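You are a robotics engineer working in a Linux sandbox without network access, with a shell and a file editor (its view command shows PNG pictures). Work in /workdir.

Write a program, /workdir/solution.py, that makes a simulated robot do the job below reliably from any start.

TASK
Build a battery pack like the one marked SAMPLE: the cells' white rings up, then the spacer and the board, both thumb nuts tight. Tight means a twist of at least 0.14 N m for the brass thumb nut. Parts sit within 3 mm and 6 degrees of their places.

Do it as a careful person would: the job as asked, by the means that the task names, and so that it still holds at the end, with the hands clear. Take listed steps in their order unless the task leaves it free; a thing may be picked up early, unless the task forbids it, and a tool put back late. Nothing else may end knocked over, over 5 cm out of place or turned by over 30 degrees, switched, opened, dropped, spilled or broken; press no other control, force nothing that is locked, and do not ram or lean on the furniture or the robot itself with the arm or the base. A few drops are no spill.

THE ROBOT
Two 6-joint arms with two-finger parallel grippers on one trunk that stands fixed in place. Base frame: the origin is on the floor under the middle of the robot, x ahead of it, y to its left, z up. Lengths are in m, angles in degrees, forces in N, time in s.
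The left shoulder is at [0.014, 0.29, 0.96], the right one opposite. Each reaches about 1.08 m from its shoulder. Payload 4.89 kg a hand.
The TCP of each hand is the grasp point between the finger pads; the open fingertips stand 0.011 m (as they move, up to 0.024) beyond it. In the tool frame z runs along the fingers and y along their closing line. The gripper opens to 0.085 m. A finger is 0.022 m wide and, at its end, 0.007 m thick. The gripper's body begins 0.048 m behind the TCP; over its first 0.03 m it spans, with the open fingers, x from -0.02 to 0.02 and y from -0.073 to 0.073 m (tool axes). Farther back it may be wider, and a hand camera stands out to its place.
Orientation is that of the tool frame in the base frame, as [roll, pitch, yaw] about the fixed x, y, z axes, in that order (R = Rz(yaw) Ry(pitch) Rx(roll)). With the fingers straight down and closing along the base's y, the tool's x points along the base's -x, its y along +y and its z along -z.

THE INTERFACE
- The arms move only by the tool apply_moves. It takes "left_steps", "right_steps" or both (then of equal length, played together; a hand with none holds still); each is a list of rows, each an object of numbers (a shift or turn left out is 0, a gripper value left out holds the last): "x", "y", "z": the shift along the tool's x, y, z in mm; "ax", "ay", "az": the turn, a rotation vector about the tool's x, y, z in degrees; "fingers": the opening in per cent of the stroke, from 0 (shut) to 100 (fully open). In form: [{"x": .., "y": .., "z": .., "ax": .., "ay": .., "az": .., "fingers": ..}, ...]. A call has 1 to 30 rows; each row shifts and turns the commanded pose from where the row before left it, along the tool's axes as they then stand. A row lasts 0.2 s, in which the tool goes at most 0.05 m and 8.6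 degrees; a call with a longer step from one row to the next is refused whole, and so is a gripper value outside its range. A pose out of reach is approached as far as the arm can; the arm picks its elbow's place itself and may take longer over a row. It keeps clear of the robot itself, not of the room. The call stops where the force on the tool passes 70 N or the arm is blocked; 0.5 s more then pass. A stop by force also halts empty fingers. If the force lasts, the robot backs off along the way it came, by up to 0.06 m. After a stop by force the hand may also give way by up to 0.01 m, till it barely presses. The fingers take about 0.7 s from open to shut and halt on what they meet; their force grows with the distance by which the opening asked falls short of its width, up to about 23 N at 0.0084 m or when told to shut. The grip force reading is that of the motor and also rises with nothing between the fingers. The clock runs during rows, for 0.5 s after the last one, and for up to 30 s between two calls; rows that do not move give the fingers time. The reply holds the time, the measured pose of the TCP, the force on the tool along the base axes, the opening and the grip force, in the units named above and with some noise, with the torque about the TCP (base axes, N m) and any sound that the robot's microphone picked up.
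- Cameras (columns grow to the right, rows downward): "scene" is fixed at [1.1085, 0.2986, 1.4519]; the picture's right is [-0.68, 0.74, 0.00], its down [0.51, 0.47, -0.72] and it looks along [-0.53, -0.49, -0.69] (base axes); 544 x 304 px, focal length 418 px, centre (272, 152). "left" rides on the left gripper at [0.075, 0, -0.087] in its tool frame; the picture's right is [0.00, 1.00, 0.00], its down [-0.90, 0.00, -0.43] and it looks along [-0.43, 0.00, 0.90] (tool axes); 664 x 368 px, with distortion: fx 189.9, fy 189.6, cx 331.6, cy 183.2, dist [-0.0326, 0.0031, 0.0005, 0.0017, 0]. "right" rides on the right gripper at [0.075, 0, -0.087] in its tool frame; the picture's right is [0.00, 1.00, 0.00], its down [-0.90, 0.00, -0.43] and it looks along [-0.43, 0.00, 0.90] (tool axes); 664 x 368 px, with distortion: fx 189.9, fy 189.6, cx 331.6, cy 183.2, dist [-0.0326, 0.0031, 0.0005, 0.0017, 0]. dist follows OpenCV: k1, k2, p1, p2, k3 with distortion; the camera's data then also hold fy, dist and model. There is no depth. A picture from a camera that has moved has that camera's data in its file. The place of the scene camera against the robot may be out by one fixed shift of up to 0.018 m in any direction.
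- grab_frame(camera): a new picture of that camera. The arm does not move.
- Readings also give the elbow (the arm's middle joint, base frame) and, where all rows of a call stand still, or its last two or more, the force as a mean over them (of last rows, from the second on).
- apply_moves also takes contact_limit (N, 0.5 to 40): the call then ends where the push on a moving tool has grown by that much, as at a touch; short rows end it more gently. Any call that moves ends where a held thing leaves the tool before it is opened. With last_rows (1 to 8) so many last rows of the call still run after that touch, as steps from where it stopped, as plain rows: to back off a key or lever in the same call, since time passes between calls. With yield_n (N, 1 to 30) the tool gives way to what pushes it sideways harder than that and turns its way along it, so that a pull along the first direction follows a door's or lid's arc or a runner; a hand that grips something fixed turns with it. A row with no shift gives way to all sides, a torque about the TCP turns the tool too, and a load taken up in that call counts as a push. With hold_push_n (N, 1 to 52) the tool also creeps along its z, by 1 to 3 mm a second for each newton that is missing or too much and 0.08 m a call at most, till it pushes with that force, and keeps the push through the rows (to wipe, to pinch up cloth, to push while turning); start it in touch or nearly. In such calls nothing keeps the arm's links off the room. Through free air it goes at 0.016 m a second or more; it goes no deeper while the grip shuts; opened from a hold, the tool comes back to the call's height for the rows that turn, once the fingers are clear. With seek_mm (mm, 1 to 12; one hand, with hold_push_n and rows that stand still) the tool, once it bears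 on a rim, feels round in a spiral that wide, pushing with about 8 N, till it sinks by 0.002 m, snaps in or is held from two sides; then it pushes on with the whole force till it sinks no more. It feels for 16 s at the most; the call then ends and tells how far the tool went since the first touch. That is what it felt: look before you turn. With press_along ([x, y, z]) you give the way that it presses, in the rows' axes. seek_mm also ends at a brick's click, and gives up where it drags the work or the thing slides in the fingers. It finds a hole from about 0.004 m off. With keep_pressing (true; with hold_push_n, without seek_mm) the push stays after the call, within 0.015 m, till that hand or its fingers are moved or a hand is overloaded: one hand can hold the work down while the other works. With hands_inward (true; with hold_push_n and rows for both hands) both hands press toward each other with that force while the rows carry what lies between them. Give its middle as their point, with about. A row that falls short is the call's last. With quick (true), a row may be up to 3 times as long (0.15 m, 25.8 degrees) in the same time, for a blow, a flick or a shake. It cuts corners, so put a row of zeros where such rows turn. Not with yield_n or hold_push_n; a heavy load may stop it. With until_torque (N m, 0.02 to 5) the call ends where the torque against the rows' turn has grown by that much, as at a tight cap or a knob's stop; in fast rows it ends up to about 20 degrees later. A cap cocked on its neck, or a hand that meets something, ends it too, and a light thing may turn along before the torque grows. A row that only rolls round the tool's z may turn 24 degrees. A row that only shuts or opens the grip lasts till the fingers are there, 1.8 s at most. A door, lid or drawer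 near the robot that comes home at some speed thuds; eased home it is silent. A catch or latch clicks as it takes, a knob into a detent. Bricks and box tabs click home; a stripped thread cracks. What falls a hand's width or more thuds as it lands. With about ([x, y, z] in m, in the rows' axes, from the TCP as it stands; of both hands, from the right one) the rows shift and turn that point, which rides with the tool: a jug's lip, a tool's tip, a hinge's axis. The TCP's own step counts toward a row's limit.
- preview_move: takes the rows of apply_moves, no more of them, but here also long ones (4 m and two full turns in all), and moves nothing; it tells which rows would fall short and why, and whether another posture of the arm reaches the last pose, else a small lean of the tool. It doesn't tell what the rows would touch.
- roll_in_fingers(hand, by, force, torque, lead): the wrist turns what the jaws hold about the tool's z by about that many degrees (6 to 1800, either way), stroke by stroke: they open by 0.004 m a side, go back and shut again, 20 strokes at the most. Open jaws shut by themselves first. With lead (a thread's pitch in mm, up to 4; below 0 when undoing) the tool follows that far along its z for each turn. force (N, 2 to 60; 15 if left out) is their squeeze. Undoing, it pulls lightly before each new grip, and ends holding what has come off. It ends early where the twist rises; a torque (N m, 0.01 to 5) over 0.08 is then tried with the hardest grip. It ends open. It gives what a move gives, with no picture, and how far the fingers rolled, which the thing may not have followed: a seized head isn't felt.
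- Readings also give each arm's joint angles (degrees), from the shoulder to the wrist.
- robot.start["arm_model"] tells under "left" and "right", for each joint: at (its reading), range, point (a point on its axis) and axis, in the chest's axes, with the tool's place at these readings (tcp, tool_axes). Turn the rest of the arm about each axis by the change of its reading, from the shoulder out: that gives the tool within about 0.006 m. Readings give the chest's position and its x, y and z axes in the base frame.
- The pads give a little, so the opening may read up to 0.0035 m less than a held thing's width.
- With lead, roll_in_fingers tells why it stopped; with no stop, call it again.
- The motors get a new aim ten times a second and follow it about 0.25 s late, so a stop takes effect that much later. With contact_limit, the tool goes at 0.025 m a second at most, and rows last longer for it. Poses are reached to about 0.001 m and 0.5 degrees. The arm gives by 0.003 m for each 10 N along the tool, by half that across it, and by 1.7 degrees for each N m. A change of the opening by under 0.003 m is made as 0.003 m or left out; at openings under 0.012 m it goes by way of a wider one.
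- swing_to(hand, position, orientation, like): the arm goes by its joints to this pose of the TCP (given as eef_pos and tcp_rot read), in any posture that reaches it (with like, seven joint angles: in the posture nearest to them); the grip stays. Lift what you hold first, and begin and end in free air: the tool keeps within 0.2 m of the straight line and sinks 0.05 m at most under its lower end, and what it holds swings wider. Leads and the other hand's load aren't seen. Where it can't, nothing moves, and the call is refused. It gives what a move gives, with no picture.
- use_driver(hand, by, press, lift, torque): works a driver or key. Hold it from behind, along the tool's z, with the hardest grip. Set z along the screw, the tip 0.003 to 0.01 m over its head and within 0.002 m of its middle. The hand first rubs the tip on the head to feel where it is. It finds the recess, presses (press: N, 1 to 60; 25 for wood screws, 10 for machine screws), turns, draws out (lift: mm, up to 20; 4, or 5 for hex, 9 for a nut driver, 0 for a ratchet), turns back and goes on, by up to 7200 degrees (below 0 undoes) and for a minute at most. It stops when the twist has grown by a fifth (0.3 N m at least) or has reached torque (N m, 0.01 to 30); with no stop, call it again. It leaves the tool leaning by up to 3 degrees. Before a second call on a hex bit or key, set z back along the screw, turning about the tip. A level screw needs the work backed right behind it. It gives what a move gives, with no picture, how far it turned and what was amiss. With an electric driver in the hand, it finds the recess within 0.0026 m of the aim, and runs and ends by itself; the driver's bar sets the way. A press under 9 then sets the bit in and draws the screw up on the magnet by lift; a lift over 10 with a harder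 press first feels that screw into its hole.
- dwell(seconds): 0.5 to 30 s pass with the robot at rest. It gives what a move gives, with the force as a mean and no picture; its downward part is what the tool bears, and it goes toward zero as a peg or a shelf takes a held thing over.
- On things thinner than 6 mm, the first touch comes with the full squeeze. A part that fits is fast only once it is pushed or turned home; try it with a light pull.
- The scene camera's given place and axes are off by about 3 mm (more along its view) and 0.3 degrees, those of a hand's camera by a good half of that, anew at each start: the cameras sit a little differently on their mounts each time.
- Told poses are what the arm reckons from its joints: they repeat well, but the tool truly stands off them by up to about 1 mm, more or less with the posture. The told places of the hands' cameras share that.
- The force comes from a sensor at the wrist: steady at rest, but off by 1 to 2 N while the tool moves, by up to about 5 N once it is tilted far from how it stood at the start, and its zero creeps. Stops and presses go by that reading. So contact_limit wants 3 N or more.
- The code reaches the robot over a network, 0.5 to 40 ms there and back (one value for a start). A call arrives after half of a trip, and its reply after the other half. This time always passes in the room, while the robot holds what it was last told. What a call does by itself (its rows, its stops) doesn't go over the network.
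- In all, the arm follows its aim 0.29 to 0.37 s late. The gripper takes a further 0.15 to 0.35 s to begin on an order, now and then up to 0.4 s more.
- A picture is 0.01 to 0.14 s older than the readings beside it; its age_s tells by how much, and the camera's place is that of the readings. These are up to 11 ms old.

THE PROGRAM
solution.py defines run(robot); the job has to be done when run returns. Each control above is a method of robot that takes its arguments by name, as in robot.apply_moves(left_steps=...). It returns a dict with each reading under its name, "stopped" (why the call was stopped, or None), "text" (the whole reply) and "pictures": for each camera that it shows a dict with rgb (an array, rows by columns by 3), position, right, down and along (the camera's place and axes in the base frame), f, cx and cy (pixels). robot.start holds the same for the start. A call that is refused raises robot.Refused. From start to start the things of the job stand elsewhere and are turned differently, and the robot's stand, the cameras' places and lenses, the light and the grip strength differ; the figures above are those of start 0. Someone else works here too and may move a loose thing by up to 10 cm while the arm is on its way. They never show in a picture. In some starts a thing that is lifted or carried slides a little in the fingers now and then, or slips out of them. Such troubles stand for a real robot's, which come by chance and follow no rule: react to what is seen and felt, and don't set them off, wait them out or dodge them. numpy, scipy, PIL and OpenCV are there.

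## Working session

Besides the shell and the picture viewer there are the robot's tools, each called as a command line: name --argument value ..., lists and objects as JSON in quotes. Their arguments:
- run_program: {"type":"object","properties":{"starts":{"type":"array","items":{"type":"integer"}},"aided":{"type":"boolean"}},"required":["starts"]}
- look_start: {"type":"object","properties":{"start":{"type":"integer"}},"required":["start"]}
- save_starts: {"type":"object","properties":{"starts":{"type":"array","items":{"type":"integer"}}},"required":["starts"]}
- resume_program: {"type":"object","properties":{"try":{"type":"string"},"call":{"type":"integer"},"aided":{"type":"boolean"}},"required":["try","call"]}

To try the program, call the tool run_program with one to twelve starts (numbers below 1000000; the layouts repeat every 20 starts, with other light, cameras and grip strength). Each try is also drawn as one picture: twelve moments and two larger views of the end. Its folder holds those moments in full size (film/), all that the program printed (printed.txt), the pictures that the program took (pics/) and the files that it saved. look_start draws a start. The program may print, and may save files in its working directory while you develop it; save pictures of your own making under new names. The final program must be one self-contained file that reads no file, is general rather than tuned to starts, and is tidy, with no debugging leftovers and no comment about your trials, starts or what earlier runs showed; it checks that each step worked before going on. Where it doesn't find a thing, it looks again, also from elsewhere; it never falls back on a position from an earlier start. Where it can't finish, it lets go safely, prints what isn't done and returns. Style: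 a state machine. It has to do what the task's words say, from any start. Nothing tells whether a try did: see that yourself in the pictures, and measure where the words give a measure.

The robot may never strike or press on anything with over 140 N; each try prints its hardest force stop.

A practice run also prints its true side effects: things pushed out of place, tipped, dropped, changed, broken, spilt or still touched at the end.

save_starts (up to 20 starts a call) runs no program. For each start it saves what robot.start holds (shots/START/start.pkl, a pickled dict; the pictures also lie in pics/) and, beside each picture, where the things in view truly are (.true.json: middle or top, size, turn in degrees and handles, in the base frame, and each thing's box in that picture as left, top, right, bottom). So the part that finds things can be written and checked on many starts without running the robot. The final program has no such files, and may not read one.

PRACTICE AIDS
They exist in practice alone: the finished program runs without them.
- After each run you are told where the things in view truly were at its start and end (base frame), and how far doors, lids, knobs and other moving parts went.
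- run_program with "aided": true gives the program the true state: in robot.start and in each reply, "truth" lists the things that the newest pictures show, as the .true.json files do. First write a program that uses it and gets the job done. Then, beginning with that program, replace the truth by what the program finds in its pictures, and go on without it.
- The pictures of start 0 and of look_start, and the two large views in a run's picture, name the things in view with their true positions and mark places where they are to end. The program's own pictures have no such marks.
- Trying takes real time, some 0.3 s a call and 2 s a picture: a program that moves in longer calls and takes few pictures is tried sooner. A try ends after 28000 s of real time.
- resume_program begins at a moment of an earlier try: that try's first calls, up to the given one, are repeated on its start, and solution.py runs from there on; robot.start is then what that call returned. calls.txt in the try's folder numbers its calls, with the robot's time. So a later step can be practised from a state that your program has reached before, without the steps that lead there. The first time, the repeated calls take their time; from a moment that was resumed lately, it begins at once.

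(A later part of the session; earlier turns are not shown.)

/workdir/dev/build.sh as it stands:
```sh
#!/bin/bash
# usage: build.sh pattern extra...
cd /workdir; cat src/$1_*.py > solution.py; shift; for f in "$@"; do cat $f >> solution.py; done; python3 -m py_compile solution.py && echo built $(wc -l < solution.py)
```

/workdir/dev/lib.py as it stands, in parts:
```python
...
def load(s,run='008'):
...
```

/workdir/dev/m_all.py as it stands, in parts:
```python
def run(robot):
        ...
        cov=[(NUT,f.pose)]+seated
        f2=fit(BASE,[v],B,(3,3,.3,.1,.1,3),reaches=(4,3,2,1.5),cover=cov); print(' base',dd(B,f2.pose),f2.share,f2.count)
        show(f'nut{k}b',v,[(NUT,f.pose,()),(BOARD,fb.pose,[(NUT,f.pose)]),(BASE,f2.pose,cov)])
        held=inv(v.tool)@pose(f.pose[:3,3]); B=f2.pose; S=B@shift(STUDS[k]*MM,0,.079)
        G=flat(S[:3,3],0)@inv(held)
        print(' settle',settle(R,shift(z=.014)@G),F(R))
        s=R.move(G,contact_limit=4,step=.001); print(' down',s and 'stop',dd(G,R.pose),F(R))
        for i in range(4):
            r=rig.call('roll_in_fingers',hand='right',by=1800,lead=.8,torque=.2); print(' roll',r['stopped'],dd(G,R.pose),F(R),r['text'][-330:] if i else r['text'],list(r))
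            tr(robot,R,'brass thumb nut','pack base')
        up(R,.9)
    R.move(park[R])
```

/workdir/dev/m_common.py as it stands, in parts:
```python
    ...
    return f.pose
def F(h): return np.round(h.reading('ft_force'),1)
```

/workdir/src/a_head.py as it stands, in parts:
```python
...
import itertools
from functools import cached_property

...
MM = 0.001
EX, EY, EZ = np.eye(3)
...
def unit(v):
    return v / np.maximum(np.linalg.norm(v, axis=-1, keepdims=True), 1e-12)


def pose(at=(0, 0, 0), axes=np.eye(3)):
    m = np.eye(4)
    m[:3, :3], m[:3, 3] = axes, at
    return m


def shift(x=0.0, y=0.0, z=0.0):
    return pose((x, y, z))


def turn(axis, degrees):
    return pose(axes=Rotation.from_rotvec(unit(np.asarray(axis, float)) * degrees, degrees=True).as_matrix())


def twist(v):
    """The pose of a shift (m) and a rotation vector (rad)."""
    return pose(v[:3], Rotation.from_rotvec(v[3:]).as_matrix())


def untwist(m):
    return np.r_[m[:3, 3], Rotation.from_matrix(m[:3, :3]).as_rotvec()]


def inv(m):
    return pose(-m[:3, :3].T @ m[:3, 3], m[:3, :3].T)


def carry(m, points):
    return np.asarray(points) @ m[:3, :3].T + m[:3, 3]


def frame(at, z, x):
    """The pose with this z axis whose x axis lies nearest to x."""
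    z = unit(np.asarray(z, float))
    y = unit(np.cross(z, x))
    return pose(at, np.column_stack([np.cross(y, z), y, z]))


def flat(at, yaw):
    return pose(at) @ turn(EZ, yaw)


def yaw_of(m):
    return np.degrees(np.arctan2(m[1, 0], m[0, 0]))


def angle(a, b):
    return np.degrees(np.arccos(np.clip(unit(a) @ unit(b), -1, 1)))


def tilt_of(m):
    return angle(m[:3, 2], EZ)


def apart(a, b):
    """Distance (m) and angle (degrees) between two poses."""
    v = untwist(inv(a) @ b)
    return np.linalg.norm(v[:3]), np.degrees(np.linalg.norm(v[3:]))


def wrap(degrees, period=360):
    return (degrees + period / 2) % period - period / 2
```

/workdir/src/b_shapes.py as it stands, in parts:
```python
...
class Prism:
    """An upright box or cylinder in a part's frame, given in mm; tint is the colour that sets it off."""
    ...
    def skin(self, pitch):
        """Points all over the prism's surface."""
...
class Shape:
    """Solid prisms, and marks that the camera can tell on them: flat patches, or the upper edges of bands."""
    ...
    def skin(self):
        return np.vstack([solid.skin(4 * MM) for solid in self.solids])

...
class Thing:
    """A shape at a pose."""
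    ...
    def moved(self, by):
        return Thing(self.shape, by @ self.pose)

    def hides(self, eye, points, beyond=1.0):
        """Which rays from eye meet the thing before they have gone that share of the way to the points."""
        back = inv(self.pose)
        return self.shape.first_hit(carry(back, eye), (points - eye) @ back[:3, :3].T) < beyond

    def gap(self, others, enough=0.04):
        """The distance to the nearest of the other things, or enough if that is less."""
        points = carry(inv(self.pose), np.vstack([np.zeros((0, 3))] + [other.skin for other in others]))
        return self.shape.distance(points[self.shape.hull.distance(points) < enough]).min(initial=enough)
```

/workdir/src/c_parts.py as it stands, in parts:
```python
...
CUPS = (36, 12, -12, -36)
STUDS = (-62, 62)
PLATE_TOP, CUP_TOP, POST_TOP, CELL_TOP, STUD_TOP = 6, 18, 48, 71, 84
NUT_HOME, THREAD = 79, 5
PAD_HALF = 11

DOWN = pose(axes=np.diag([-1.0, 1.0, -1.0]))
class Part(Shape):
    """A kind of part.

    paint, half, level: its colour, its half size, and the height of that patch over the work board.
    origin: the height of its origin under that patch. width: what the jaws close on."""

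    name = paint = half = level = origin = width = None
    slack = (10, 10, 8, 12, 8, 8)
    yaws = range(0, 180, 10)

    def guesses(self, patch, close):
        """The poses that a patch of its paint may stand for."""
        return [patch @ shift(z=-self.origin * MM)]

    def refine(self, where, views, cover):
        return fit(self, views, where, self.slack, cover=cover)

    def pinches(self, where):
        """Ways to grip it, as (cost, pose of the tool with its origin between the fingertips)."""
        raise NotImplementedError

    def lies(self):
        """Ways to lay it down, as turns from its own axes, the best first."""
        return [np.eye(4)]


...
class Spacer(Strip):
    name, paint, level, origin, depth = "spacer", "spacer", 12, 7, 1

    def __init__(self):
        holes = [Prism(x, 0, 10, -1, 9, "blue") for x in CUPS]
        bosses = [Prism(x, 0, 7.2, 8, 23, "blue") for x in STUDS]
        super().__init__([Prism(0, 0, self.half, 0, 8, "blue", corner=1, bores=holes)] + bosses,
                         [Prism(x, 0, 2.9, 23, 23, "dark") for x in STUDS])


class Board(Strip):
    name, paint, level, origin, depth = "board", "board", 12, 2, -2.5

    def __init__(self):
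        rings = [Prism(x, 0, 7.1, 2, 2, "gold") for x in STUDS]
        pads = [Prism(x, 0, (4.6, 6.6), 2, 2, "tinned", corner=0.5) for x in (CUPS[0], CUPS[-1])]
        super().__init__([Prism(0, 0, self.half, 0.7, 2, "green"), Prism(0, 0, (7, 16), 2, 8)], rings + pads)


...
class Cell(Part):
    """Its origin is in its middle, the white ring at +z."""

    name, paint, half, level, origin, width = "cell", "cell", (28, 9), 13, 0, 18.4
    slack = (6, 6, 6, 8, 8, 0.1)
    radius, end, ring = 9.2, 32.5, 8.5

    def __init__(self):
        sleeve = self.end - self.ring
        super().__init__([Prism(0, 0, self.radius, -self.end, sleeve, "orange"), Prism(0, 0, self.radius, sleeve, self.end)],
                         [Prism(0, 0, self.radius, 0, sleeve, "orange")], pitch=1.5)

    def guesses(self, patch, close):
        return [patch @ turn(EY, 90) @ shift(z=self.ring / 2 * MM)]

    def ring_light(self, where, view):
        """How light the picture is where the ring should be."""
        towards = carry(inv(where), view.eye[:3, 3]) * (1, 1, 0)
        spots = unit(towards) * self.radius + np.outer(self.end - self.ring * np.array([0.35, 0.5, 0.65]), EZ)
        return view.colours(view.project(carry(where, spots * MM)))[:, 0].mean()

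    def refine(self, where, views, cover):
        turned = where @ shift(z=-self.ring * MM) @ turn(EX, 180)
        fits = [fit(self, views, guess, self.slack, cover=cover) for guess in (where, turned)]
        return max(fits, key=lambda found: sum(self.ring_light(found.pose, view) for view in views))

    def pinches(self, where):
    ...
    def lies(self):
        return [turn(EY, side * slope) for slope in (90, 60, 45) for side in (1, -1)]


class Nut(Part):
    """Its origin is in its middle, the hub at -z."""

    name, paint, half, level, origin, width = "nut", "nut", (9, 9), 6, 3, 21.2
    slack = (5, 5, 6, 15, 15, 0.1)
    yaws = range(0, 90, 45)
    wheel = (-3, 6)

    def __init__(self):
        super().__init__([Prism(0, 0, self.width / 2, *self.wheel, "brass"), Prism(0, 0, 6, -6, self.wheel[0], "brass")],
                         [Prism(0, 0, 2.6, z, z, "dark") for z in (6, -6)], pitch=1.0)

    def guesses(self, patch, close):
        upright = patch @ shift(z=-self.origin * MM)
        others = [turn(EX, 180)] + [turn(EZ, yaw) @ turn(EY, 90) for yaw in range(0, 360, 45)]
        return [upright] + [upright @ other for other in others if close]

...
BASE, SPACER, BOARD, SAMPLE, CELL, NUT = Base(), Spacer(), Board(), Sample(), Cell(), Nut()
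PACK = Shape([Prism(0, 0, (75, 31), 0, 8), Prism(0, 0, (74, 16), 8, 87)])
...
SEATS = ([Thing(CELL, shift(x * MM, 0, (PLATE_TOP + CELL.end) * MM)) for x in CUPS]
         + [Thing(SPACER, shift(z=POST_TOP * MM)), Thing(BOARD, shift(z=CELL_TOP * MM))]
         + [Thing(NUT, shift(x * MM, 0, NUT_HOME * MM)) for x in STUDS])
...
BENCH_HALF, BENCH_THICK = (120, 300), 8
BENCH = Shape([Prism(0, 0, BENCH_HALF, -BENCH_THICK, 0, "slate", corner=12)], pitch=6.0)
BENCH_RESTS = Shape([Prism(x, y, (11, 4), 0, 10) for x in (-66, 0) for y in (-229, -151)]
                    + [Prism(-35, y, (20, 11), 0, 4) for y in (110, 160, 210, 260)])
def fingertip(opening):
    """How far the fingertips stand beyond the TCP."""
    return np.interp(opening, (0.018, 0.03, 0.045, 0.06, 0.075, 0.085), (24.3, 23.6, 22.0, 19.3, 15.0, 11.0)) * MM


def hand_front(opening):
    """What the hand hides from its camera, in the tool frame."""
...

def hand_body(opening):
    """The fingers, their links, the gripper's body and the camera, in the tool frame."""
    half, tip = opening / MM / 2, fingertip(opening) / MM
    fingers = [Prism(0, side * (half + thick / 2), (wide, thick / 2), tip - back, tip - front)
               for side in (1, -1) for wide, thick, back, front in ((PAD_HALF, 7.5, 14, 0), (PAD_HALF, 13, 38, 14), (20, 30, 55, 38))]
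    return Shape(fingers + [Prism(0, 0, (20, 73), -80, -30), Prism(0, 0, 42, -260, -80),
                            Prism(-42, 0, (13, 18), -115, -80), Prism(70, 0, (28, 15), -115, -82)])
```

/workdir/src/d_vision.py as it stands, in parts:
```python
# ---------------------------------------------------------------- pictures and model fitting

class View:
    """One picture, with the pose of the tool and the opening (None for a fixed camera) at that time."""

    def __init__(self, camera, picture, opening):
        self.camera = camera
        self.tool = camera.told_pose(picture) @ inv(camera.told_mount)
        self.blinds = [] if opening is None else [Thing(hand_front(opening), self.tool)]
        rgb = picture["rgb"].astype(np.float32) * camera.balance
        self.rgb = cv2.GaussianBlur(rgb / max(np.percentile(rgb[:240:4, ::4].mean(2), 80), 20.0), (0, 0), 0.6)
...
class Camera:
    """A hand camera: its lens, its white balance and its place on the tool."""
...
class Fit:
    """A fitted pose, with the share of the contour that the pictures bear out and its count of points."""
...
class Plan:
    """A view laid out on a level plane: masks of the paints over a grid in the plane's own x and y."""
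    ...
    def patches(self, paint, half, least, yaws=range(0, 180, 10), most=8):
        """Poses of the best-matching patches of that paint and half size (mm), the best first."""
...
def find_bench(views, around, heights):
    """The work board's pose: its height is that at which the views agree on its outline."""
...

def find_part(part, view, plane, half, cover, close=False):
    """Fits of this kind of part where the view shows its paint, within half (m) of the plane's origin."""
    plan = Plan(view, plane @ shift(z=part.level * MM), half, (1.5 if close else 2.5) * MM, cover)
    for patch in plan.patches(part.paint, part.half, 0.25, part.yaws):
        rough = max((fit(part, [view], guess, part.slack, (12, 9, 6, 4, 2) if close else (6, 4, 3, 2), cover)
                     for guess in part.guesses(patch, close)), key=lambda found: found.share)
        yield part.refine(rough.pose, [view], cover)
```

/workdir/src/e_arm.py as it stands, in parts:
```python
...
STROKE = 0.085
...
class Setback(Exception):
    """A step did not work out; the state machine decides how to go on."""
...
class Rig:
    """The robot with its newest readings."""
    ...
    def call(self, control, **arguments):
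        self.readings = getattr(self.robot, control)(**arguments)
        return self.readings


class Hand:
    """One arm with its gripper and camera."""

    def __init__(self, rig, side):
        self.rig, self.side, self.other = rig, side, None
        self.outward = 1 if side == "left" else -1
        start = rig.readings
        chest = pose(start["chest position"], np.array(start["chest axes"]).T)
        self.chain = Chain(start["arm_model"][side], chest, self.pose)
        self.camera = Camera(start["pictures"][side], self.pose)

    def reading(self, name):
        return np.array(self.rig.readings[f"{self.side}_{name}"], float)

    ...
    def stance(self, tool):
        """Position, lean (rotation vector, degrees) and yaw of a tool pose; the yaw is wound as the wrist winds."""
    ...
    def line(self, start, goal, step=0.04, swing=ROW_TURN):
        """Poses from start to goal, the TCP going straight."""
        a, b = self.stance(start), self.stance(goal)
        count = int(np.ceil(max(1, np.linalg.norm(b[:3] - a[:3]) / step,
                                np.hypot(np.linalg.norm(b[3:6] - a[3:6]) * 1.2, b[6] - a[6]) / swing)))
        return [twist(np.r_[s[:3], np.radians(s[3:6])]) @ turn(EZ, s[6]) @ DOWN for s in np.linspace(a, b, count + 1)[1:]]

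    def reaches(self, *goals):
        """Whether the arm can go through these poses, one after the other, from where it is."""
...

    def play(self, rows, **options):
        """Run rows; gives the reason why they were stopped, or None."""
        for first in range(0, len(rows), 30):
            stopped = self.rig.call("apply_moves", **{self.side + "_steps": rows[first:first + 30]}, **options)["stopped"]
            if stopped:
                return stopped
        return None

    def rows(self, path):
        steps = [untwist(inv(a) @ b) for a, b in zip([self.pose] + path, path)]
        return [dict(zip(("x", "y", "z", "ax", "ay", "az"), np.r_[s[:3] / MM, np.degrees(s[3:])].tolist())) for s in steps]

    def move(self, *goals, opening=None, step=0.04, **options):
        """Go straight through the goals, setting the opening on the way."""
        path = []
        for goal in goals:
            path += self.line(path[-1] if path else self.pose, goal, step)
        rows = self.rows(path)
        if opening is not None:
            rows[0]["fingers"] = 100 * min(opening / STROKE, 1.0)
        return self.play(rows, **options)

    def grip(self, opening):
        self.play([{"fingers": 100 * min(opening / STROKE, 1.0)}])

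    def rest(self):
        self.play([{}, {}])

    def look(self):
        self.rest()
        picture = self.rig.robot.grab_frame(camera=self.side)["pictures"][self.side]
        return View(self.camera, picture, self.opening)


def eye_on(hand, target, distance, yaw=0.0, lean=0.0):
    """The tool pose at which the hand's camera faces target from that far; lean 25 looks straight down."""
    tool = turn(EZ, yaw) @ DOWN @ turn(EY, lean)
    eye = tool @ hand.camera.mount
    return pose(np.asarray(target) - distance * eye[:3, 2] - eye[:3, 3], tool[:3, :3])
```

```bash
cd /workdir; python3 - <<'E'
s=open('src/a_head.py').read()
s=s.replace("import cached_property","import cached_property, lru_cache")
s=s.replace('''def wrap(degrees''','''def squared(m):
    """The pose turned about its z axis so that its y axis lies nearest to the line on which the jaws close."""
    return frame(m[:3, 3], m[:3, 2], np.cross(EY, m[:3, 2]))


def wrap(degrees''')
open('src/a_head.py','w').write(s)

s=open('src/c_parts.py').read()
s=s.replace("def hand_body(opening):","@lru_cache(maxsize=32)\ndef hand_body(opening):")
s=s.replace("def guesses(self, patch, close):","def guesses(self, patch):").replace(" for other in others if close]"," for other in others]")
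s=s.replace('''    origin: the height of its origin under that patch. width: what the jaws close on."""

    name = paint = half = level = origin = width = None
''','''    origin: the height of its origin under that patch. width: what the jaws close on.
    mouth, home: how far over its seat it first meets the pack, and where a push (N) leaves it."""

    name = paint = half = level = origin = width = mouth = None
    home, push, round = 0, 10, False
''')
s=s.replace('''"spacer", "spacer", 12, 7, 1
''','''"spacer", "spacer", 12, 7, 1
    mouth = STUD_TOP - POST_TOP
''').replace('''"board", "board", 12, 2, -2.5
''','''"board", "board", 12, 2, -2.5
    mouth, push = STUD_TOP - CELL_TOP, 6
''').replace('''    slack = (6, 6, 6, 8, 8, 0.1)
''','''    mouth, round = CUP_TOP - PLATE_TOP, True
    slack = (6, 6, 6, 8, 8, 0.1)
''').replace('''    slack = (5, 5, 6, 15, 15, 0.1)
''','''    mouth, home, push, round = STUD_TOP + 6 - NUT_HOME, 5, 5, True
    slack = (5, 5, 6, 15, 15, 0.1)
''').replace("NUT_HOME, THREAD = 79, 5\n","NUT_HOME = 79\n")
s=s.replace('''        return max(fits, key=lambda found: sum(self.ring_light(found.pose, view) for view in views))
''','''        abeam = min(views, key=lambda view: abs(unit(view.eye[:3, 3] - where[:3, 3]) @ where[:3, 2]))
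        return max(fits, key=lambda found: self.ring_light(found.pose, abeam))
''')
s=s.replace('''    def pinches(self, where):
        tilt, middle''','''    def refine(self, where, views, cover):
        other_way = where @ shift(z=sum(self.wheel) * MM) @ turn(EX, 180)
        fits = [fit(self, views, guess, self.slack, cover=cover) for guess in (where, other_way)]
        return max(fits, key=lambda found: found.share + 0.02 * found.pose[2, 2])

    def pinches(self, where):
        tilt, middle''')
open('src/c_parts.py','w').write(s)

s=open('src/d_vision.py').read()
a=s.index('def find_part(')
s=s[:a]+'''def find_part(part, view, plane, half, cover):
    """Fits of this kind of part where the view shows its paint, within half (m) of the plane's origin."""
    plan = Plan(view, plane @ shift(z=part.level * MM), half, 2 * MM, cover)
    found = []
    for patch in plan.patches(part.paint, part.half, 0.25, part.yaws):
        if any(Thing(part, other.pose).hides(view.eye[:3, 3], patch[None, :3, 3], np.inf)[0] for other in found):
            continue
        best = Fit(patch, 0.0, 0)
        for guess in part.guesses(patch):
            if best.share < SURE:
                best = max(best, fit(part, [view], guess, part.slack, (9, 6, 4, 3, 2), cover), key=lambda f: f.share)
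        if best.share > DOUBTFUL and best.count > 30:
            found.append(part.refine(best.pose, [view], cover))
    return found


'''
s=s.replace('''class View:''','''# Shares of a contour that the pictures have to bear out.
SURE, LIKELY, DOUBTFUL = 0.85, 0.68, 0.5


class View:''')
open('src/d_vision.py','w').write(s)

s=open('src/e_arm.py').read()
s=s.replace('''        self.rig, self.side, self.other = rig, side, None
''','''        self.rig, self.side, self.other = rig, side, None
        self.load = self.gripped = None
''')
s=s.replace('''    """One arm with its gripper and camera."""
''','''    """One arm with its gripper and camera; load is what it holds, in the tool frame."""
''')
a=s.index('    def play(self'); 
s=s[:a]+'''    def play(self, rows, **options):
        """Run rows; tells whether a touch has ended them. Any other stop is a setback."""
        for first in range(0, len(rows), 30):
            stopped = self.rig.call("apply_moves", **{self.side + "_steps": rows[first:first + 30]}, **options)["stopped"]
            for hand in self.rig.hands:
                hand.check_load()
            if stopped and not options:
                raise Setback(f"the {self.side} arm was {stopped}")
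            if stopped:
                return True
        return False

    def check_load(self):
        if self.load and not self.holds(self.load.shape):
            name, self.load = self.load.shape.name, None
            raise Setback(f"the {name} has left the {self.side} hand")

    def holds(self, part):
        return -4 < self.opening / MM - part.width < 2.5

    def rows(self, path):
        steps = [untwist(inv(a) @ b) for a, b in zip([self.pose] + path, path)]
        return [dict(zip(("x", "y", "z", "ax", "ay", "az"), np.r_[s[:3] / MM, np.degrees(s[3:])].tolist())) for s in steps]

    def move(self, *goals, opening=None, step=0.04, **options):
        """Go straight through the goals, setting the opening on the way."""
        path = []
        for goal in goals:
            at = path[-1] if path else self.pose
            if goal is goals[-1] or max(apart(at, goal) / np.array([MM, 1])) > 1:
                path += self.line(at, goal, step)
        rows = self.rows(path)
        if opening is not None:
            rows[0]["fingers"] = 100 * min(opening / STROKE, 1.0)
        return self.play(rows, **options)

    def settle(self, goal):
        """Go to the goal and take out what the joints' friction leaves."""
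        self.move(goal)
        for _ in range(5):
            miss = untwist(inv(self.pose) @ goal)
            if np.linalg.norm(miss[:2]) < 0.3 * MM and np.degrees(np.linalg.norm(miss[3:])) < 0.35:
                return
            self.move(self.pose @ twist(0.6 * miss))

    def feel(self, goal, step=0.004):
        """Go slowly to the goal or to a touch; gives the distance left."""
        self.move(goal, step=step, contact_limit=5)
        return apart(self.pose, goal)[0]

    def press(self, force, seconds, **options):
        """Push straight down."""
        self.play([{}] * int(seconds / 0.2), hold_push_n=force, press_along=(-self.pose[2, :3]).tolist(), **options)

    def grip(self, opening):
        self.play([{"fingers": 100 * min(opening / STROKE, 1.0)}])

    def take(self, thing):
        """Shut the jaws on the thing, which they centre."""
        self.grip(0)
        if not self.holds(thing.shape):
            raise Setback(f"the {self.side} hand has missed the {thing.shape.name}")
        held = inv(self.pose) @ thing.pose
        held[1, 3] = 0
        if thing.shape.round:
            held = squared(pose(held[:3, 3], frame(EZ, held[:3, 2] * (1, 0, 1), EY)[:3, :3]))
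        elif abs(held[1, 2]) < 0.13:
            held = frame(held[:3, 3], held[:3, 2] * (1, 0, 1), held[:3, 0] * (1, 0, 1))
        self.load, self.gripped = Thing(thing.shape, held), held

    def release(self, margin=14 * MM):
        self.load = None
        self.grip(self.opening + margin)

    def look(self):
        """A picture from rest; what the hand holds is measured anew in it."""
        self.play([{}, {}])
        view = View(self.camera, self.rig.robot.grab_frame(camera=self.side)["pictures"][self.side], self.opening)
        if self.load:
            self.measure_load(view)
            view.blinds.append(self.load.moved(view.tool))
        return view

    def measure_load(self, view):
        part, guess = self.load.shape, view.tool @ self.load.pose
        found = fit(part, [view], guess, (2.5, 0.6, 1.5, 0.5, 5, 0.5), (5, 4, 3, 2, 1.5), prior=view.tool @ self.gripped)
        if found.share < SURE or apart(found.pose, guess)[0] > 1.5 * MM:
            slid = max((fit(part, [view], guess @ turn(EY, swing), (6, 1, 6, 3, 12, 2), (14, 10, 7, 5, 3, 2, 1.5))
                        for swing in (0, -12, 12)), key=lambda f: f.share)
            if slid.share > max(found.share + 0.04, DOUBTFUL):
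                found, self.gripped = slid, inv(view.tool) @ slid.pose
        if found.share > DOUBTFUL:
            self.load = Thing(part, inv(view.tool) @ found.pose)

    def facing(self, target, distance, yaw=0.0, lean=0.0):
        """The tool pose at which the camera faces target from that far; with lean 25 it looks straight down."""
        tool = turn(EZ, yaw) @ DOWN @ turn(EY, lean)
        eye = tool @ self.camera.mount
        return pose(np.asarray(target) - distance * eye[:3, 2] - eye[:3, 3], tool[:3, :3])


'''
open('src/e_arm.py','w').write(s)
E
cat > src/f_room.py <<'E'
# ---------------------------------------------------------------- the work place

JAW_MARGIN = 12 * MM
SWEEP = Shape([Prism(0, 0, 76, 45, 400), Prism(0, 0, 102, 100, 140)])


class Room:
    """What is known of the work place, and where it leaves room for the hands."""

    def __init__(self, bench):
        self.bench, self.sample, self.base = bench, None, None
        self.loose, self.filled = [], []

    def pack(self):
        return [self.base] + [seat.moved(self.base.pose) for seat in self.filled] if self.base else []

    def around(self, *but):
        """All that stands around the pack."""
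        things = [self.sample, Thing(BENCH_RESTS, self.bench), *self.loose]
        return [thing for thing in things if thing and thing not in but]

    def things(self, *but):
        return [thing for thing in self.pack() + self.around() if thing not in but]

    def cover(self, *but):
        """The things that may hide others."""
        return [thing for thing in self.things(*but) if thing.shape is not BENCH_RESTS]

    def lying(self, part):
        return [thing for thing in self.loose if thing.shape is part]

    def put_base(self, where):
        """Note the base's pose, with its x axis to the left."""
        self.base = Thing(BASE, where if where[1, 0] > 0 else where @ turn(EZ, 180))

    def on_bench(self, points, margin=0.0):
        return (np.abs(carry(inv(self.bench), points)[:, :2]) < np.array(BENCH_HALF) * MM - margin).all(1)

    def heights(self, points):
        """How far the points are over the work board or the table."""
        return points[:, 2] - self.bench[2, 3] + ~self.on_bench(points) * BENCH_THICK * MM

    def rests(self, thing):
        """Whether the thing is at a height at which it can lie."""
        return -14 * MM < self.heights(thing.skin).min() < 22 * MM

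    def clearance(self, tool, opening, things, load=None):
        """The least distance of a hand and its load from the things, and of its body from the ground."""
        body = Thing(hand_body(round(opening, 3)), tool)
        gaps = [body.gap(things), self.heights(body.skin[body.shape.skin[:, 2] < -10 * MM]).min()]
        return min(gaps + [load.moved(tool).gap(things)] if load else gaps)

    def raised(self, hand, tool, height):
        """The tool pose, lifted till the hand and its load are that high over the work board."""
        parts = [Thing(hand_body(round(hand.opening if hand.load else 0.0, 3)), tool)] + ([hand.load.moved(tool)] if hand.load else [])
        lowest = min(part.skin[:, 2].min() for part in parts)
        return shift(z=max(0.0, self.bench[2, 3] + height - lowest)) @ tool

    def way(self, hand, goal):
        """Poses that lead to the goal over all things: low with a load, high without."""
        things, opening = self.things(), hand.opening if hand.load else STROKE
        for height in (0.02, 0.04, 0.065, 0.1, 0.13) if hand.load else (0.1, 0.13, 0.075, 0.05, 0.03):
            via = [self.raised(hand, tool, height) for tool in (hand.pose, goal)]
            if hand.reaches(*via, goal) and all(self.clearance(tool, opening, things, hand.load) > 7 * MM
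                                                for tool in hand.line(*via, 0.02)):
                return via + [goal]
        return None

    def grip_for(self, hand, thing, things):
        """The best tool pose at which that hand can grip the thing among the others, or None."""
        part, options = thing.shape, []
        near = [other for other in things if np.linalg.norm(other.skin - thing.at, axis=1).min() < 0.2]
        for cost, pinch in part.pinches(thing.pose):
            tool = pinch @ shift(z=-fingertip(part.width * MM))
            options.append((cost + abs(hand.stance(tool)[6] + 10 * hand.outward) / 25, tool))
        best = (np.inf, None)
        for cost, tool in sorted(options, key=lambda option: option[0]):
            if cost < best[0]:
                gap = self.clearance(tool, part.width * MM + JAW_MARGIN, near)
                cost += 4 * max(0.0, 7 - gap / MM)
                if gap > -0.5 * MM and cost < best[0] and hand.reaches(shift(z=0.04) @ tool, tool):
                    best = (cost, tool)
        return best[1]

    def steadying_grip(self, hand, base, things):
        """The tool pose at which the hand holds its end of the spacer, clear of the other hand on the far nut."""
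        end = base @ turn(EZ, 90 - 90 * hand.outward)
        things = things + [Thing(SWEEP, end @ shift(STUDS[0] * MM, 0, NUT_HOME * MM)),
                           Thing(NUT, end @ shift(STUDS[1] * MM, 0, (NUT_HOME + NUT.home) * MM))]
        best = (0.0, None)
        for lean, yaw, swing in itertools.product((50, 42, 58), (180, 0), (0,)):
            tool = end @ shift(0.062, 0, 0.05) @ turn(EY, lean) @ turn(EZ, yaw) @ DOWN @ shift(z=-fingertip(SPACER.width * MM))
            gap = min(self.clearance(tool, SPACER.width * MM + 2 * JAW_MARGIN, things), 15 * MM)
            if gap > best[0] + MM and hand.reaches(shift(z=0.06) @ tool, tool):
                best = (gap, tool)
        return best[1]

    def suits(self, site, hands, loose):
        """Whether the pack can be built at this pose while these loose things lie where they do."""
        pack = Thing(PACK, site)
        things = self.around(*self.loose) + loose
        if tilt_of(site) > 1 or not self.on_bench(pack.skin, 3 * MM).all() or pack.gap(things) < 8 * MM:
            return False
        for hand in hands:
            over = [site @ shift(x * MM, 0, 0.14) @ DOWN for x in STUDS]
            if not hand.reaches(*over) or self.steadying_grip(hand, site, self.around(*self.loose)) is None:
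                return False
        return all(any(self.grip_for(hand, thing, [pack] + [other for other in things if other is not thing]) is not None
                       for hand in hands) for thing in loose)

    def site(self, hands, loose):
        """The pose on the work board at which to build, or None."""
        places = sorted(itertools.product(range(-50, 81, 10), range(-60, 41, 10), (0, -12, 12, -24, 24)),
                        key=lambda p: np.hypot(p[0] - 10, p[1] + 10) + 2 * abs(p[2]))
        sites = (self.bench @ flat((x * MM, y * MM, 0), 90 + yaw) for x, y, yaw in places)
        return next((site for site in sites if self.suits(site, hands, loose)), None)

    def spots(self, part, near, things):
        """Poses on the work board with room for the part, those with much room and nearby first."""
        places = [self.bench @ flat((x * MM, y * MM, 0), yaw) for x in range(-90, 91, 20) for y in range(-270, 271, 20)
                  for yaw in (0, 90)]
        places.sort(key=lambda place: np.linalg.norm(place[:2, 3] - near[:2]))
        for room in (25 * MM, 12 * MM):
            footprint = Shape([Prism(0, 0, np.array(part.half) + 4, 0, 90)])
            for place in places:
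                spot = Thing(footprint, place)
                if self.on_bench(carry(place, [[x, y, 0] for x in footprint.hull.half[:1] * (1, -1) for y in footprint.hull.half[1:] * (1, -1)]), 8 * MM).all() and spot.gap(things) > room:
                    yield place


E
cat > src/g_job.py <<'E'
# ---------------------------------------------------------------- the job

TIGHT = 0.22
THREAD_PITCH = 0.8
MOST_SETBACKS = 25
CELL_OVERLAP = 20 * MM

# Where a hand looks over the table from: x, y (outward), height (m) from the work board's middle, and lean.
STATIONS = ((-0.04, 0.16, 0.26, -10), (0.05, 0.22, 0.2, 4), (-0.05, 0.02, 0.19, 12), (0.1, 0.0, 0.19, -8),
            (-0.02, 0.4, 0.24, 0), (0.14, 0.3, 0.24, -15))


class Job:
    """The state machine. Each state does one step, checks it and returns the next state."""

    def __init__(self, robot):
        self.rig = Rig(robot)
        self.left, self.right = self.rig.hands
        self.room = None
        self.calibrated, self.tight = [], []
        self.site = None
        self.inspected = False

    # ---- getting about

    def travel(self, hand, goal, opening=STROKE, alone=True):
        if alone:
            self.park(hand.other)
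        way = self.room.way(hand, goal)
        if way is None:
            raise Setback(f"the {hand.side} hand has no free way")
        hand.move(*way, opening=None if hand.load else opening, step=0.03 if hand.load else 0.04)

    def park(self, hand):
        place = self.room.bench @ shift(-0.06, 0.4 * hand.outward, 0.2) @ DOWN
        if apart(hand.pose, place)[0] > 0.02:
            self.travel(hand, place, alone=False)

    def withdraw(self, hand):
        """Go straight up, over the height of the pack or as far as the arm reaches."""
        for height in (0.1, 0.07, 0.04):
            goal = self.room.raised(hand, hand.pose, height)
            if hand.reaches(goal):
                hand.move(goal, step=0.02)
                return

    def look_from(self, hand, tool):
        """A view from that pose, or from as near to it as the arm gets."""
        inward = unit((hand.chain.points[0] - tool[:3, 3]) * (1, 1, 0))
        for back in np.arange(0, 0.21, 0.03):
            if hand.reaches(pose(inward * back) @ tool):
                self.travel(hand, pose(inward * back) @ tool)
                return hand.look()
        raise Setback(f"the {hand.side} camera cannot get near enough")

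    # ---- seeing

    def take_stock(self, views):
        """Find the things in the views; tells whether all that the job needs is surely there."""
        room, complete = self.room, True
        room.sample, room.base, room.loose = None, None, []
        held = [hand.load.shape for hand in self.rig.hands if hand.load]
        for part in (SAMPLE, BASE, SPACER, BOARD, CELL, NUT):
            count = [seat.shape for seat in SEATS if seat not in room.filled].count(part) + (part in (SAMPLE, BASE))
            count -= held.count(part)
            found = self.search(part, views, room.bench @ shift(0.05), (0.3, 0.52), room.cover()) if count else []
            sure = [each for each in found if each.share > LIKELY]
            complete &= len(sure) >= count
            if part is SAMPLE and sure:
                room.sample = Thing(PACK, sure[0].pose)
            elif part is BASE and sure:
                room.put_base(sure[0].pose)
            elif part not in (SAMPLE, BASE):
                room.loose += [Thing(part, each.pose) for each in (sure if len(sure) >= count else found)[:count + 2]]
        return complete

    def search(self, part, views, plane, half, cover):
        """Fits of all parts of that kind that lie in the views, the surest first."""
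        singles = [each for view in views for each in find_part(part, view, plane, half, cover)]
        found = []
        for single in sorted(singles, key=lambda each: -each.share):
            apart_from_all = all(np.linalg.norm(single.pose[:2, 3] - other.pose[:2, 3]) > 0.017 for other in found)
            if apart_from_all and self.room.rests(Thing(PACK if part is SAMPLE else part, single.pose)):
                joint = part.refine(single.pose, views, cover)
                found.append(joint if joint.share > single.share - 0.2 else single)
        return found

    def examine(self, hand, thing, tool):
        """The thing as two close views from over the grip show it."""
        room, part = self.room, thing.shape
        over = flat([*thing.at[:2], room.bench[2, 3] + 0.125], hand.stance(tool)[6]) @ DOWN
        side = np.sign(over[:3, 1] @ (hand.chain.points[0] - thing.at))
        views = [self.look_from(hand, station) for station in (over @ shift(-0.055, 0.055 * side), over)]
        cover = room.cover(*room.pack()) if part is BASE else room.cover(thing)
        plane = flat([*thing.at[:2], room.bench[2, 3]], 0)
        found = [each for each in self.search(part, views, plane, (0.03 + part.half[0] * 2 * MM,) * 2, cover)
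                 if each.share > (DOUBTFUL + LIKELY) / 2]
        if not found:
            raise Setback(f"the {part.name} is not where it was")
        nearest = min(found, key=lambda each: np.linalg.norm(each.pose[:3, 3] - thing.at))
        if part is BASE:
            room.put_base(nearest.pose)
            return room.base
        room.loose[room.loose.index(thing)] = seen = Thing(part, nearest.pose)
        return seen

    def track_base(self, views):
        """Fit the base anew where it was."""
        room = self.room
        level = tilt_of(room.base.pose) < 1
        guess = flat(room.base.at, yaw_of(room.base.pose)) if level else room.base.pose
        slack = (6, 6, 2, *[0.1 if level else 3] * 2, 5)
        found = fit(BASE, views, guess, slack, (8, 6, 4, 3, 2, 1.5), room.cover(room.base))
        if found.share < LIKELY or found.count < 40:
            raise Setback("the base is not where it was")
        room.put_base(found.pose)

    def read_pack(self, hand):
        """Look at the pack's side; notes the filled seats and gives how high over its seat each part is."""
        room = self.room
        middle, yaw = carry(room.base.pose, EZ * 0.045), yaw_of(room.base.pose) - 90
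        view = self.look_from(hand, hand.facing(middle, 0.21, yaw, -12))
        self.track_base([view])
        heights = {}
        for seat in reversed(SEATS):
            above = [other.moved(room.base.pose @ shift(z=high)) for other, high in heights.items()]
            fits = [fit(seat.shape, [view], room.base.pose @ shift(z=high * MM) @ seat.pose, (0.5, 0.5, 3, 1, 1, 0.5),
                        (4, 3, 2, 1.5), above) for high in {0, seat.shape.home}]
            found = max(fits, key=lambda each: each.share)
            if found.share > DOUBTFUL and found.count > 15:
                heights[seat] = (inv(room.base.pose @ seat.pose) @ found.pose)[2, 3]
        room.filled = [seat for seat in SEATS if seat in heights]
        return heights

    # ---- handling

    def choose_grip(self, hands, thing):
        others = self.room.around() if thing.shape is BASE else self.room.things(thing)
        for hand in hands:
            tool = self.room.grip_for(hand, thing, others)
            if tool is not None:
                return hand, tool
        raise Setback(f"no hand can get at the {thing.shape.name}")

    def pick_up(self, hands, thing):
        """Look closely, grip and lift; gives the hand that holds the thing."""
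        room, part = self.room, thing.shape
        for _ in range(3):
            hand, tool = self.choose_grip(hands, thing)
            before, thing = thing, self.examine(hand, thing, tool)
            if np.linalg.norm(thing.at - before.at) < 0.02 and self.choose_grip(hands, thing)[0] is hand:
                break
        hand, tool = self.choose_grip([hand], thing)
        opening = part.width * MM + JAW_MARGIN
        hover = next(shift(z=high) @ tool for high in (0.09, 0.065, 0.04) if high == 0.04 or hand.reaches(shift(z=high) @ tool))
        self.travel(hand, hover, opening)
        hand.feel(shift(z=0.025) @ tool)
        hand.settle(shift(z=max(0.025, hand.pose[2, 3] - tool[2, 3])) @ tool)
        if hand.feel(tool, step=0.002) > 4 * MM:
            raise Setback(f"the fingers met something on their way to the {part.name}")
        if hand.reading("ft_force")[2] > 2.5:
            hand.move(shift(z=0.7 * MM) @ hand.pose)
        hand.take(thing)
        if part is BASE:
            room.base = None
        else:
            room.loose.remove(thing)
        hand.move(shift(z=0.025) @ hand.pose, step=0.008)
        hand.look()
        return hand

    def set_down(self, hand, places):
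        """Lay the load on the first of the places at which that can be done."""
        room, part = self.room, hand.load.shape
        places, things = list(itertools.islice(places, 12)), room.things()
        yaws = range(0, 360, 90 if part is NUT else 180)
        for lie, place in itertools.product(part.lies(), places):
            laid = [Thing(part, place @ turn(EZ, yaw) @ lie) for yaw in yaws]
            laid = [thing.moved(shift(z=place[2, 3] - thing.skin[:, 2].min())) for thing in laid]
            for thing in sorted(laid, key=lambda each: apart(each.pose @ inv(hand.load.pose), hand.pose)[1]):
                tool = thing.pose @ inv(hand.load.pose)
                fingers = room.heights(Thing(hand_body(round(hand.opening, 3)), tool).skin).min()
                if (fingers > -2.5 * MM and room.clearance(tool, hand.opening + JAW_MARGIN, things) > 4 * MM
                        and hand.reaches(shift(z=0.02) @ tool, tool)):
                    self.travel(hand, shift(z=0.02) @ tool)
                    hand.look()
                    if hand.feel(shift(z=-6 * MM) @ thing.pose @ inv(hand.load.pose), step=0.002) > 13 * MM:
                        raise Setback(f"the {part.name} met something on its way down")
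                    thing = hand.load.moved(hand.pose)
                    hand.release(JAW_MARGIN)
                    self.withdraw(hand)
                    return thing
        raise Setback(f"there is no room to put the {part.name} down")

    def lay_aside(self, hand):
        """Put the load on a free spot of the work board."""
        room, part = self.room, hand.load.shape
        things = room.things() + ([] if self.site is None else [Thing(Shape([Prism(0, 0, (80, 70 if part is SPACER else 32), 0, 8)]), self.site)])
        thing = self.set_down(hand, room.spots(part, hand.pose[:3, 3], things))
        room.put_base(thing.pose) if part is BASE else room.loose.append(thing)

    def carrier(self):
        return next((hand for hand in self.rig.hands if hand.load), None)

    def next_seat(self):
        return next((seat for seat in SEATS if seat not in self.room.filled), None)

    def hand_at(self, seat):
        """The hand on the seat's side of the pack."""
        return self.left if seat.at[0] > 0 else self.right

    # ---- states

    def find_work_board(self):
        pictures = self.rig.robot.start["pictures"]
        scene = Camera(pictures["scene"], np.eye(4))
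        views = [View(scene, pictures["scene"], None)]
        views += [View(hand.camera, pictures[hand.side], hand.opening) for hand in self.rig.hands]
        ahead = (0.65, 0.0)
        for x, y in ((0.55, 0.15), (0.7, 0.2), (0.45, 0.3), (None, None)):
            bench = find_bench(views, ahead, np.arange(0.6, 0.9, 0.01))
            if bench is not None:
                self.room = Room(fit(BENCH, views, bench, (10, 10, 10, 0.1, 0.1, 3), (8, 6, 4, 3, 2)).pose)
                return self.survey
            for hand in self.rig.hands if x else ():
                hand.move(shift(x, y * hand.outward, 1.08) @ DOWN)
                views.append(hand.look())
        print("The work board is nowhere in sight.")
        return None

    def survey(self):
        room, views = self.room, []
        for x, y, z, lean in STATIONS:
            for hand in self.rig.hands:
                views.append(self.look_from(hand, room.bench @ shift(x, y * hand.outward, z) @ DOWN @ turn(EY, lean)))
            if not self.calibrated:
                bench = fit(BENCH, views, room.bench, (10, 10, 10, 0.1, 0.1, 3), (8, 6, 4, 3, 2)).pose
                room.bench = flat(bench[:3, 3], yaw_of(bench))
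            if self.take_stock(views):
                break
            if room.base and self.site is not None and not self.inspected:
                self.read_pack(self.right)
                self.inspected = True
                if self.take_stock(views):
                    break
        if room.sample is None or not (room.base or self.carrier()):
            raise Setback("the base or the sample is not to be seen")
        return self.calibrate if len(self.calibrated) < 2 else self.decide

    def calibrate(self):
        """Fit each camera's place on its hand to views of a green board from several sides."""
        room = self.room
        for hand in self.rig.hands:
            if hand in self.calibrated:
                continue
            boards = room.lying(BOARD) if hand is self.right else []
            part, thing = (BOARD, boards[0]) if boards else (SAMPLE, room.sample)
            middle = carry(thing.pose, EZ * part.origin * MM)
            views = [self.look_from(hand, hand.facing(middle, far, yaw, lean))
                     for yaw, far, lean in ((0, 0.22, -12), (0, 0.21, 24), (80, 0.21, 0), (-80, 0.21, 0))]
            slack, cover = (8, 8, 8, 1, 1, 4), room.cover(thing)
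            rough = fit(part, views[1:2], thing.pose, slack, (10, 8, 6, 4), cover)
            found = fit(part, views, rough.pose, slack, (10, 8, 6, 4, 3, 2, 1.5, 1.5), cover, mount_slack=(5, 0.3))
            if found.share < 0.8:
                hand.camera.mount = hand.camera.told_mount.copy()
                raise Setback(f"the views of the {hand.side} camera do not agree")
            self.calibrated.append(hand)
        return self.decide

    def decide(self):
        room, hand, seat = self.room, self.carrier(), self.next_seat()
        if hand and hand.load.shape is BASE:
            return self.set_base
        if hand:
            part, held = hand.load.shape, hand.load.pose
            if seat is None or part is not seat.shape or self.site is None:
                return self.put_back
            if part is CELL and abs(held[2, 2]) < 0.75:
                return self.pass_cell
            askew = abs(held[1, 2]) > 0.14 or angle(held[:3, 2], -EZ) > 30
            return self.put_back if askew else self.seat_part
        if self.site is None or apart(self.site, room.base.pose)[0] > 0.012 or tilt_of(room.base.pose) > 1.5:
            return self.choose_site
        if seat:
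            return self.fetch_part
        return self.tighten_nut if len(self.tight) < len(STUDS) else self.inspect

    def choose_site(self):
        room, hands = self.room, self.rig.hands
        self.site = None
        aligned = abs(wrap(yaw_of(room.base.pose) - yaw_of(room.bench) - 90, 180)) < 25
        if SEATS[len(CUPS)] in room.filled or (aligned and room.suits(room.base.pose, hands, room.loose)):
            self.site = room.base.pose
            return self.decide
        site = room.site(hands, room.loose)
        if site is not None:
            self.pick_up((self.right, self.left), room.base)
            self.site = site
            return self.set_base
        site = room.site(hands, [])
        blockers = [thing for thing in room.loose if site is not None and not room.suits(site, hands, [thing])]
        if not blockers:
            raise Setback("there is no room to build the pack")
        hand = self.pick_up((self.right, self.left), blockers[0])
        self.site = site
        self.lay_aside(hand)
        self.site = None
        return self.decide

    def set_base(self):
        room, hand = self.room, self.carrier()
        site = self.site if self.site is not None else room.site(self.rig.hands, room.loose)
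        if site is None:
            return self.put_back
        room.put_base(self.set_down(hand, [site]).pose)
        self.examine(hand, room.base, hand.pose)
        self.site = site
        return self.decide

    def put_back(self):
        self.lay_aside(self.carrier())
        return self.decide

    def fetch_part(self):
        seat = self.next_seat()
        part = seat.shape
        first = self.hand_at(seat) if part is NUT else self.left if part is CELL else self.right
        things = self.room.lying(part)
        if not things:
            raise Setback(f"no {part.name} is to be seen")
        self.pick_up((first, first.other), min(things, key=lambda thing: thing.at[1] * (-1 if part is NUT and first is self.left else 1)))
        return self.decide

    def pass_cell(self):
        """The other hand takes the cell by its ring, along the fingers."""
        room, giver = self.room, self.carrier()
        taker = giver.other

        def grip_on(cell):
            tip = CELL.end * MM - CELL_OVERLAP + fingertip(CELL.width * MM)
            return frame(carry(cell, EZ * tip), -cell[:3, 2], -EZ)

        for height, x in itertools.product((0.13, 0.16, 0.19), (-0.02, -0.05, 0.02)):
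            cell = frame(carry(room.bench, (x, 0, height)), (0, taker.outward, 1), (0, giver.outward, 1))
            offered = cell @ inv(frame(giver.load.at, giver.load.pose[:3, 2], -EZ))
            poses = ((giver, offered), (taker, grip_on(cell)))
            if all(hand.reaches(tool) and room.clearance(tool, 0.06, room.things()) > 0.02 for hand, tool in poses):
                break
        else:
            raise Setback("there is no room to pass the cell over")
        self.travel(giver, offered)
        giver.look()
        cell = giver.load.moved(giver.pose)
        self.travel(taker, grip_on(cell.pose) @ shift(z=-0.045), 0.06, alone=False)
        found = fit(CELL, [taker.look()], cell.pose, (2.5, 2.5, 2, 1, 1, 0.1), (6, 4, 3, 2, 1.5), [Thing(hand_front(giver.opening), giver.pose)])
        if found.share > DOUBTFUL:
            cell = Thing(CELL, found.pose)
        tool = grip_on(cell.pose)
        taker.move(tool @ shift(z=-0.03), opening=0.036)
        if taker.feel(tool) > 4 * MM:
            taker.move(tool @ shift(z=-0.045))
            raise Setback("the fingers met something on their way to the cell")
        taker.take(cell)
        giver.release(0.02)
        giver.move(giver.pose @ shift(z=-0.05), step=0.02)
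        self.park(giver)
        return self.decide

    def seat_part(self):
        room, hand, seat = self.room, self.carrier(), self.next_seat()
        part = seat.shape
        flipped = (hand.pose @ hand.load.pose)[:3, 0] @ room.base.pose[:3, 0] < 0
        yaw = {CELL: 0, NUT: -90}.get(part, 180 * flipped)

        def goal(height):
            return room.base.pose @ shift(z=height * MM) @ seat.pose @ turn(EZ, yaw) @ inv(hand.load.pose)

        def height():
            return (inv(goal(0) @ hand.load.pose) @ hand.pose @ hand.load.pose)[2, 3] / MM

        high = STUD_TOP + 9 - seat.skin[:, 2].min() / MM
        aside = pose(room.base.pose[:3, 1] * 0.06) @ goal(high + 25)
        views = [self.look_from(hand, aside)]
        self.track_base(views)
        self.travel(hand, goal(high))
        if high > part.mouth + 12:
            hand.feel(goal(part.mouth + 6))
        views.append(hand.look())
        self.track_base(views)
        hand.settle(goal(part.mouth + 3))
        hand.feel(goal(part.home), step=0.002)
        for seek in ({}, {"seek_mm": 3}, {}):
            hand.press(part.push, 3, **seek)
            if height() < part.home + 2.5:
                break
        else:
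            hand.move(shift(z=(high - height()) * MM) @ hand.pose, step=0.004)
            raise Setback(f"the {part.name} does not go home")
        hand.release()
        self.withdraw(hand)
        room.filled.append(seat)
        if self.read_pack(hand).get(seat, 1.0) > (part.home + 2.5) * MM:
            raise Setback(f"the {part.name} does not sit in its place")
        return self.decide

    def tighten_nut(self):
        """One hand holds the pack by its far end, the other runs the nut down."""
        room = self.room
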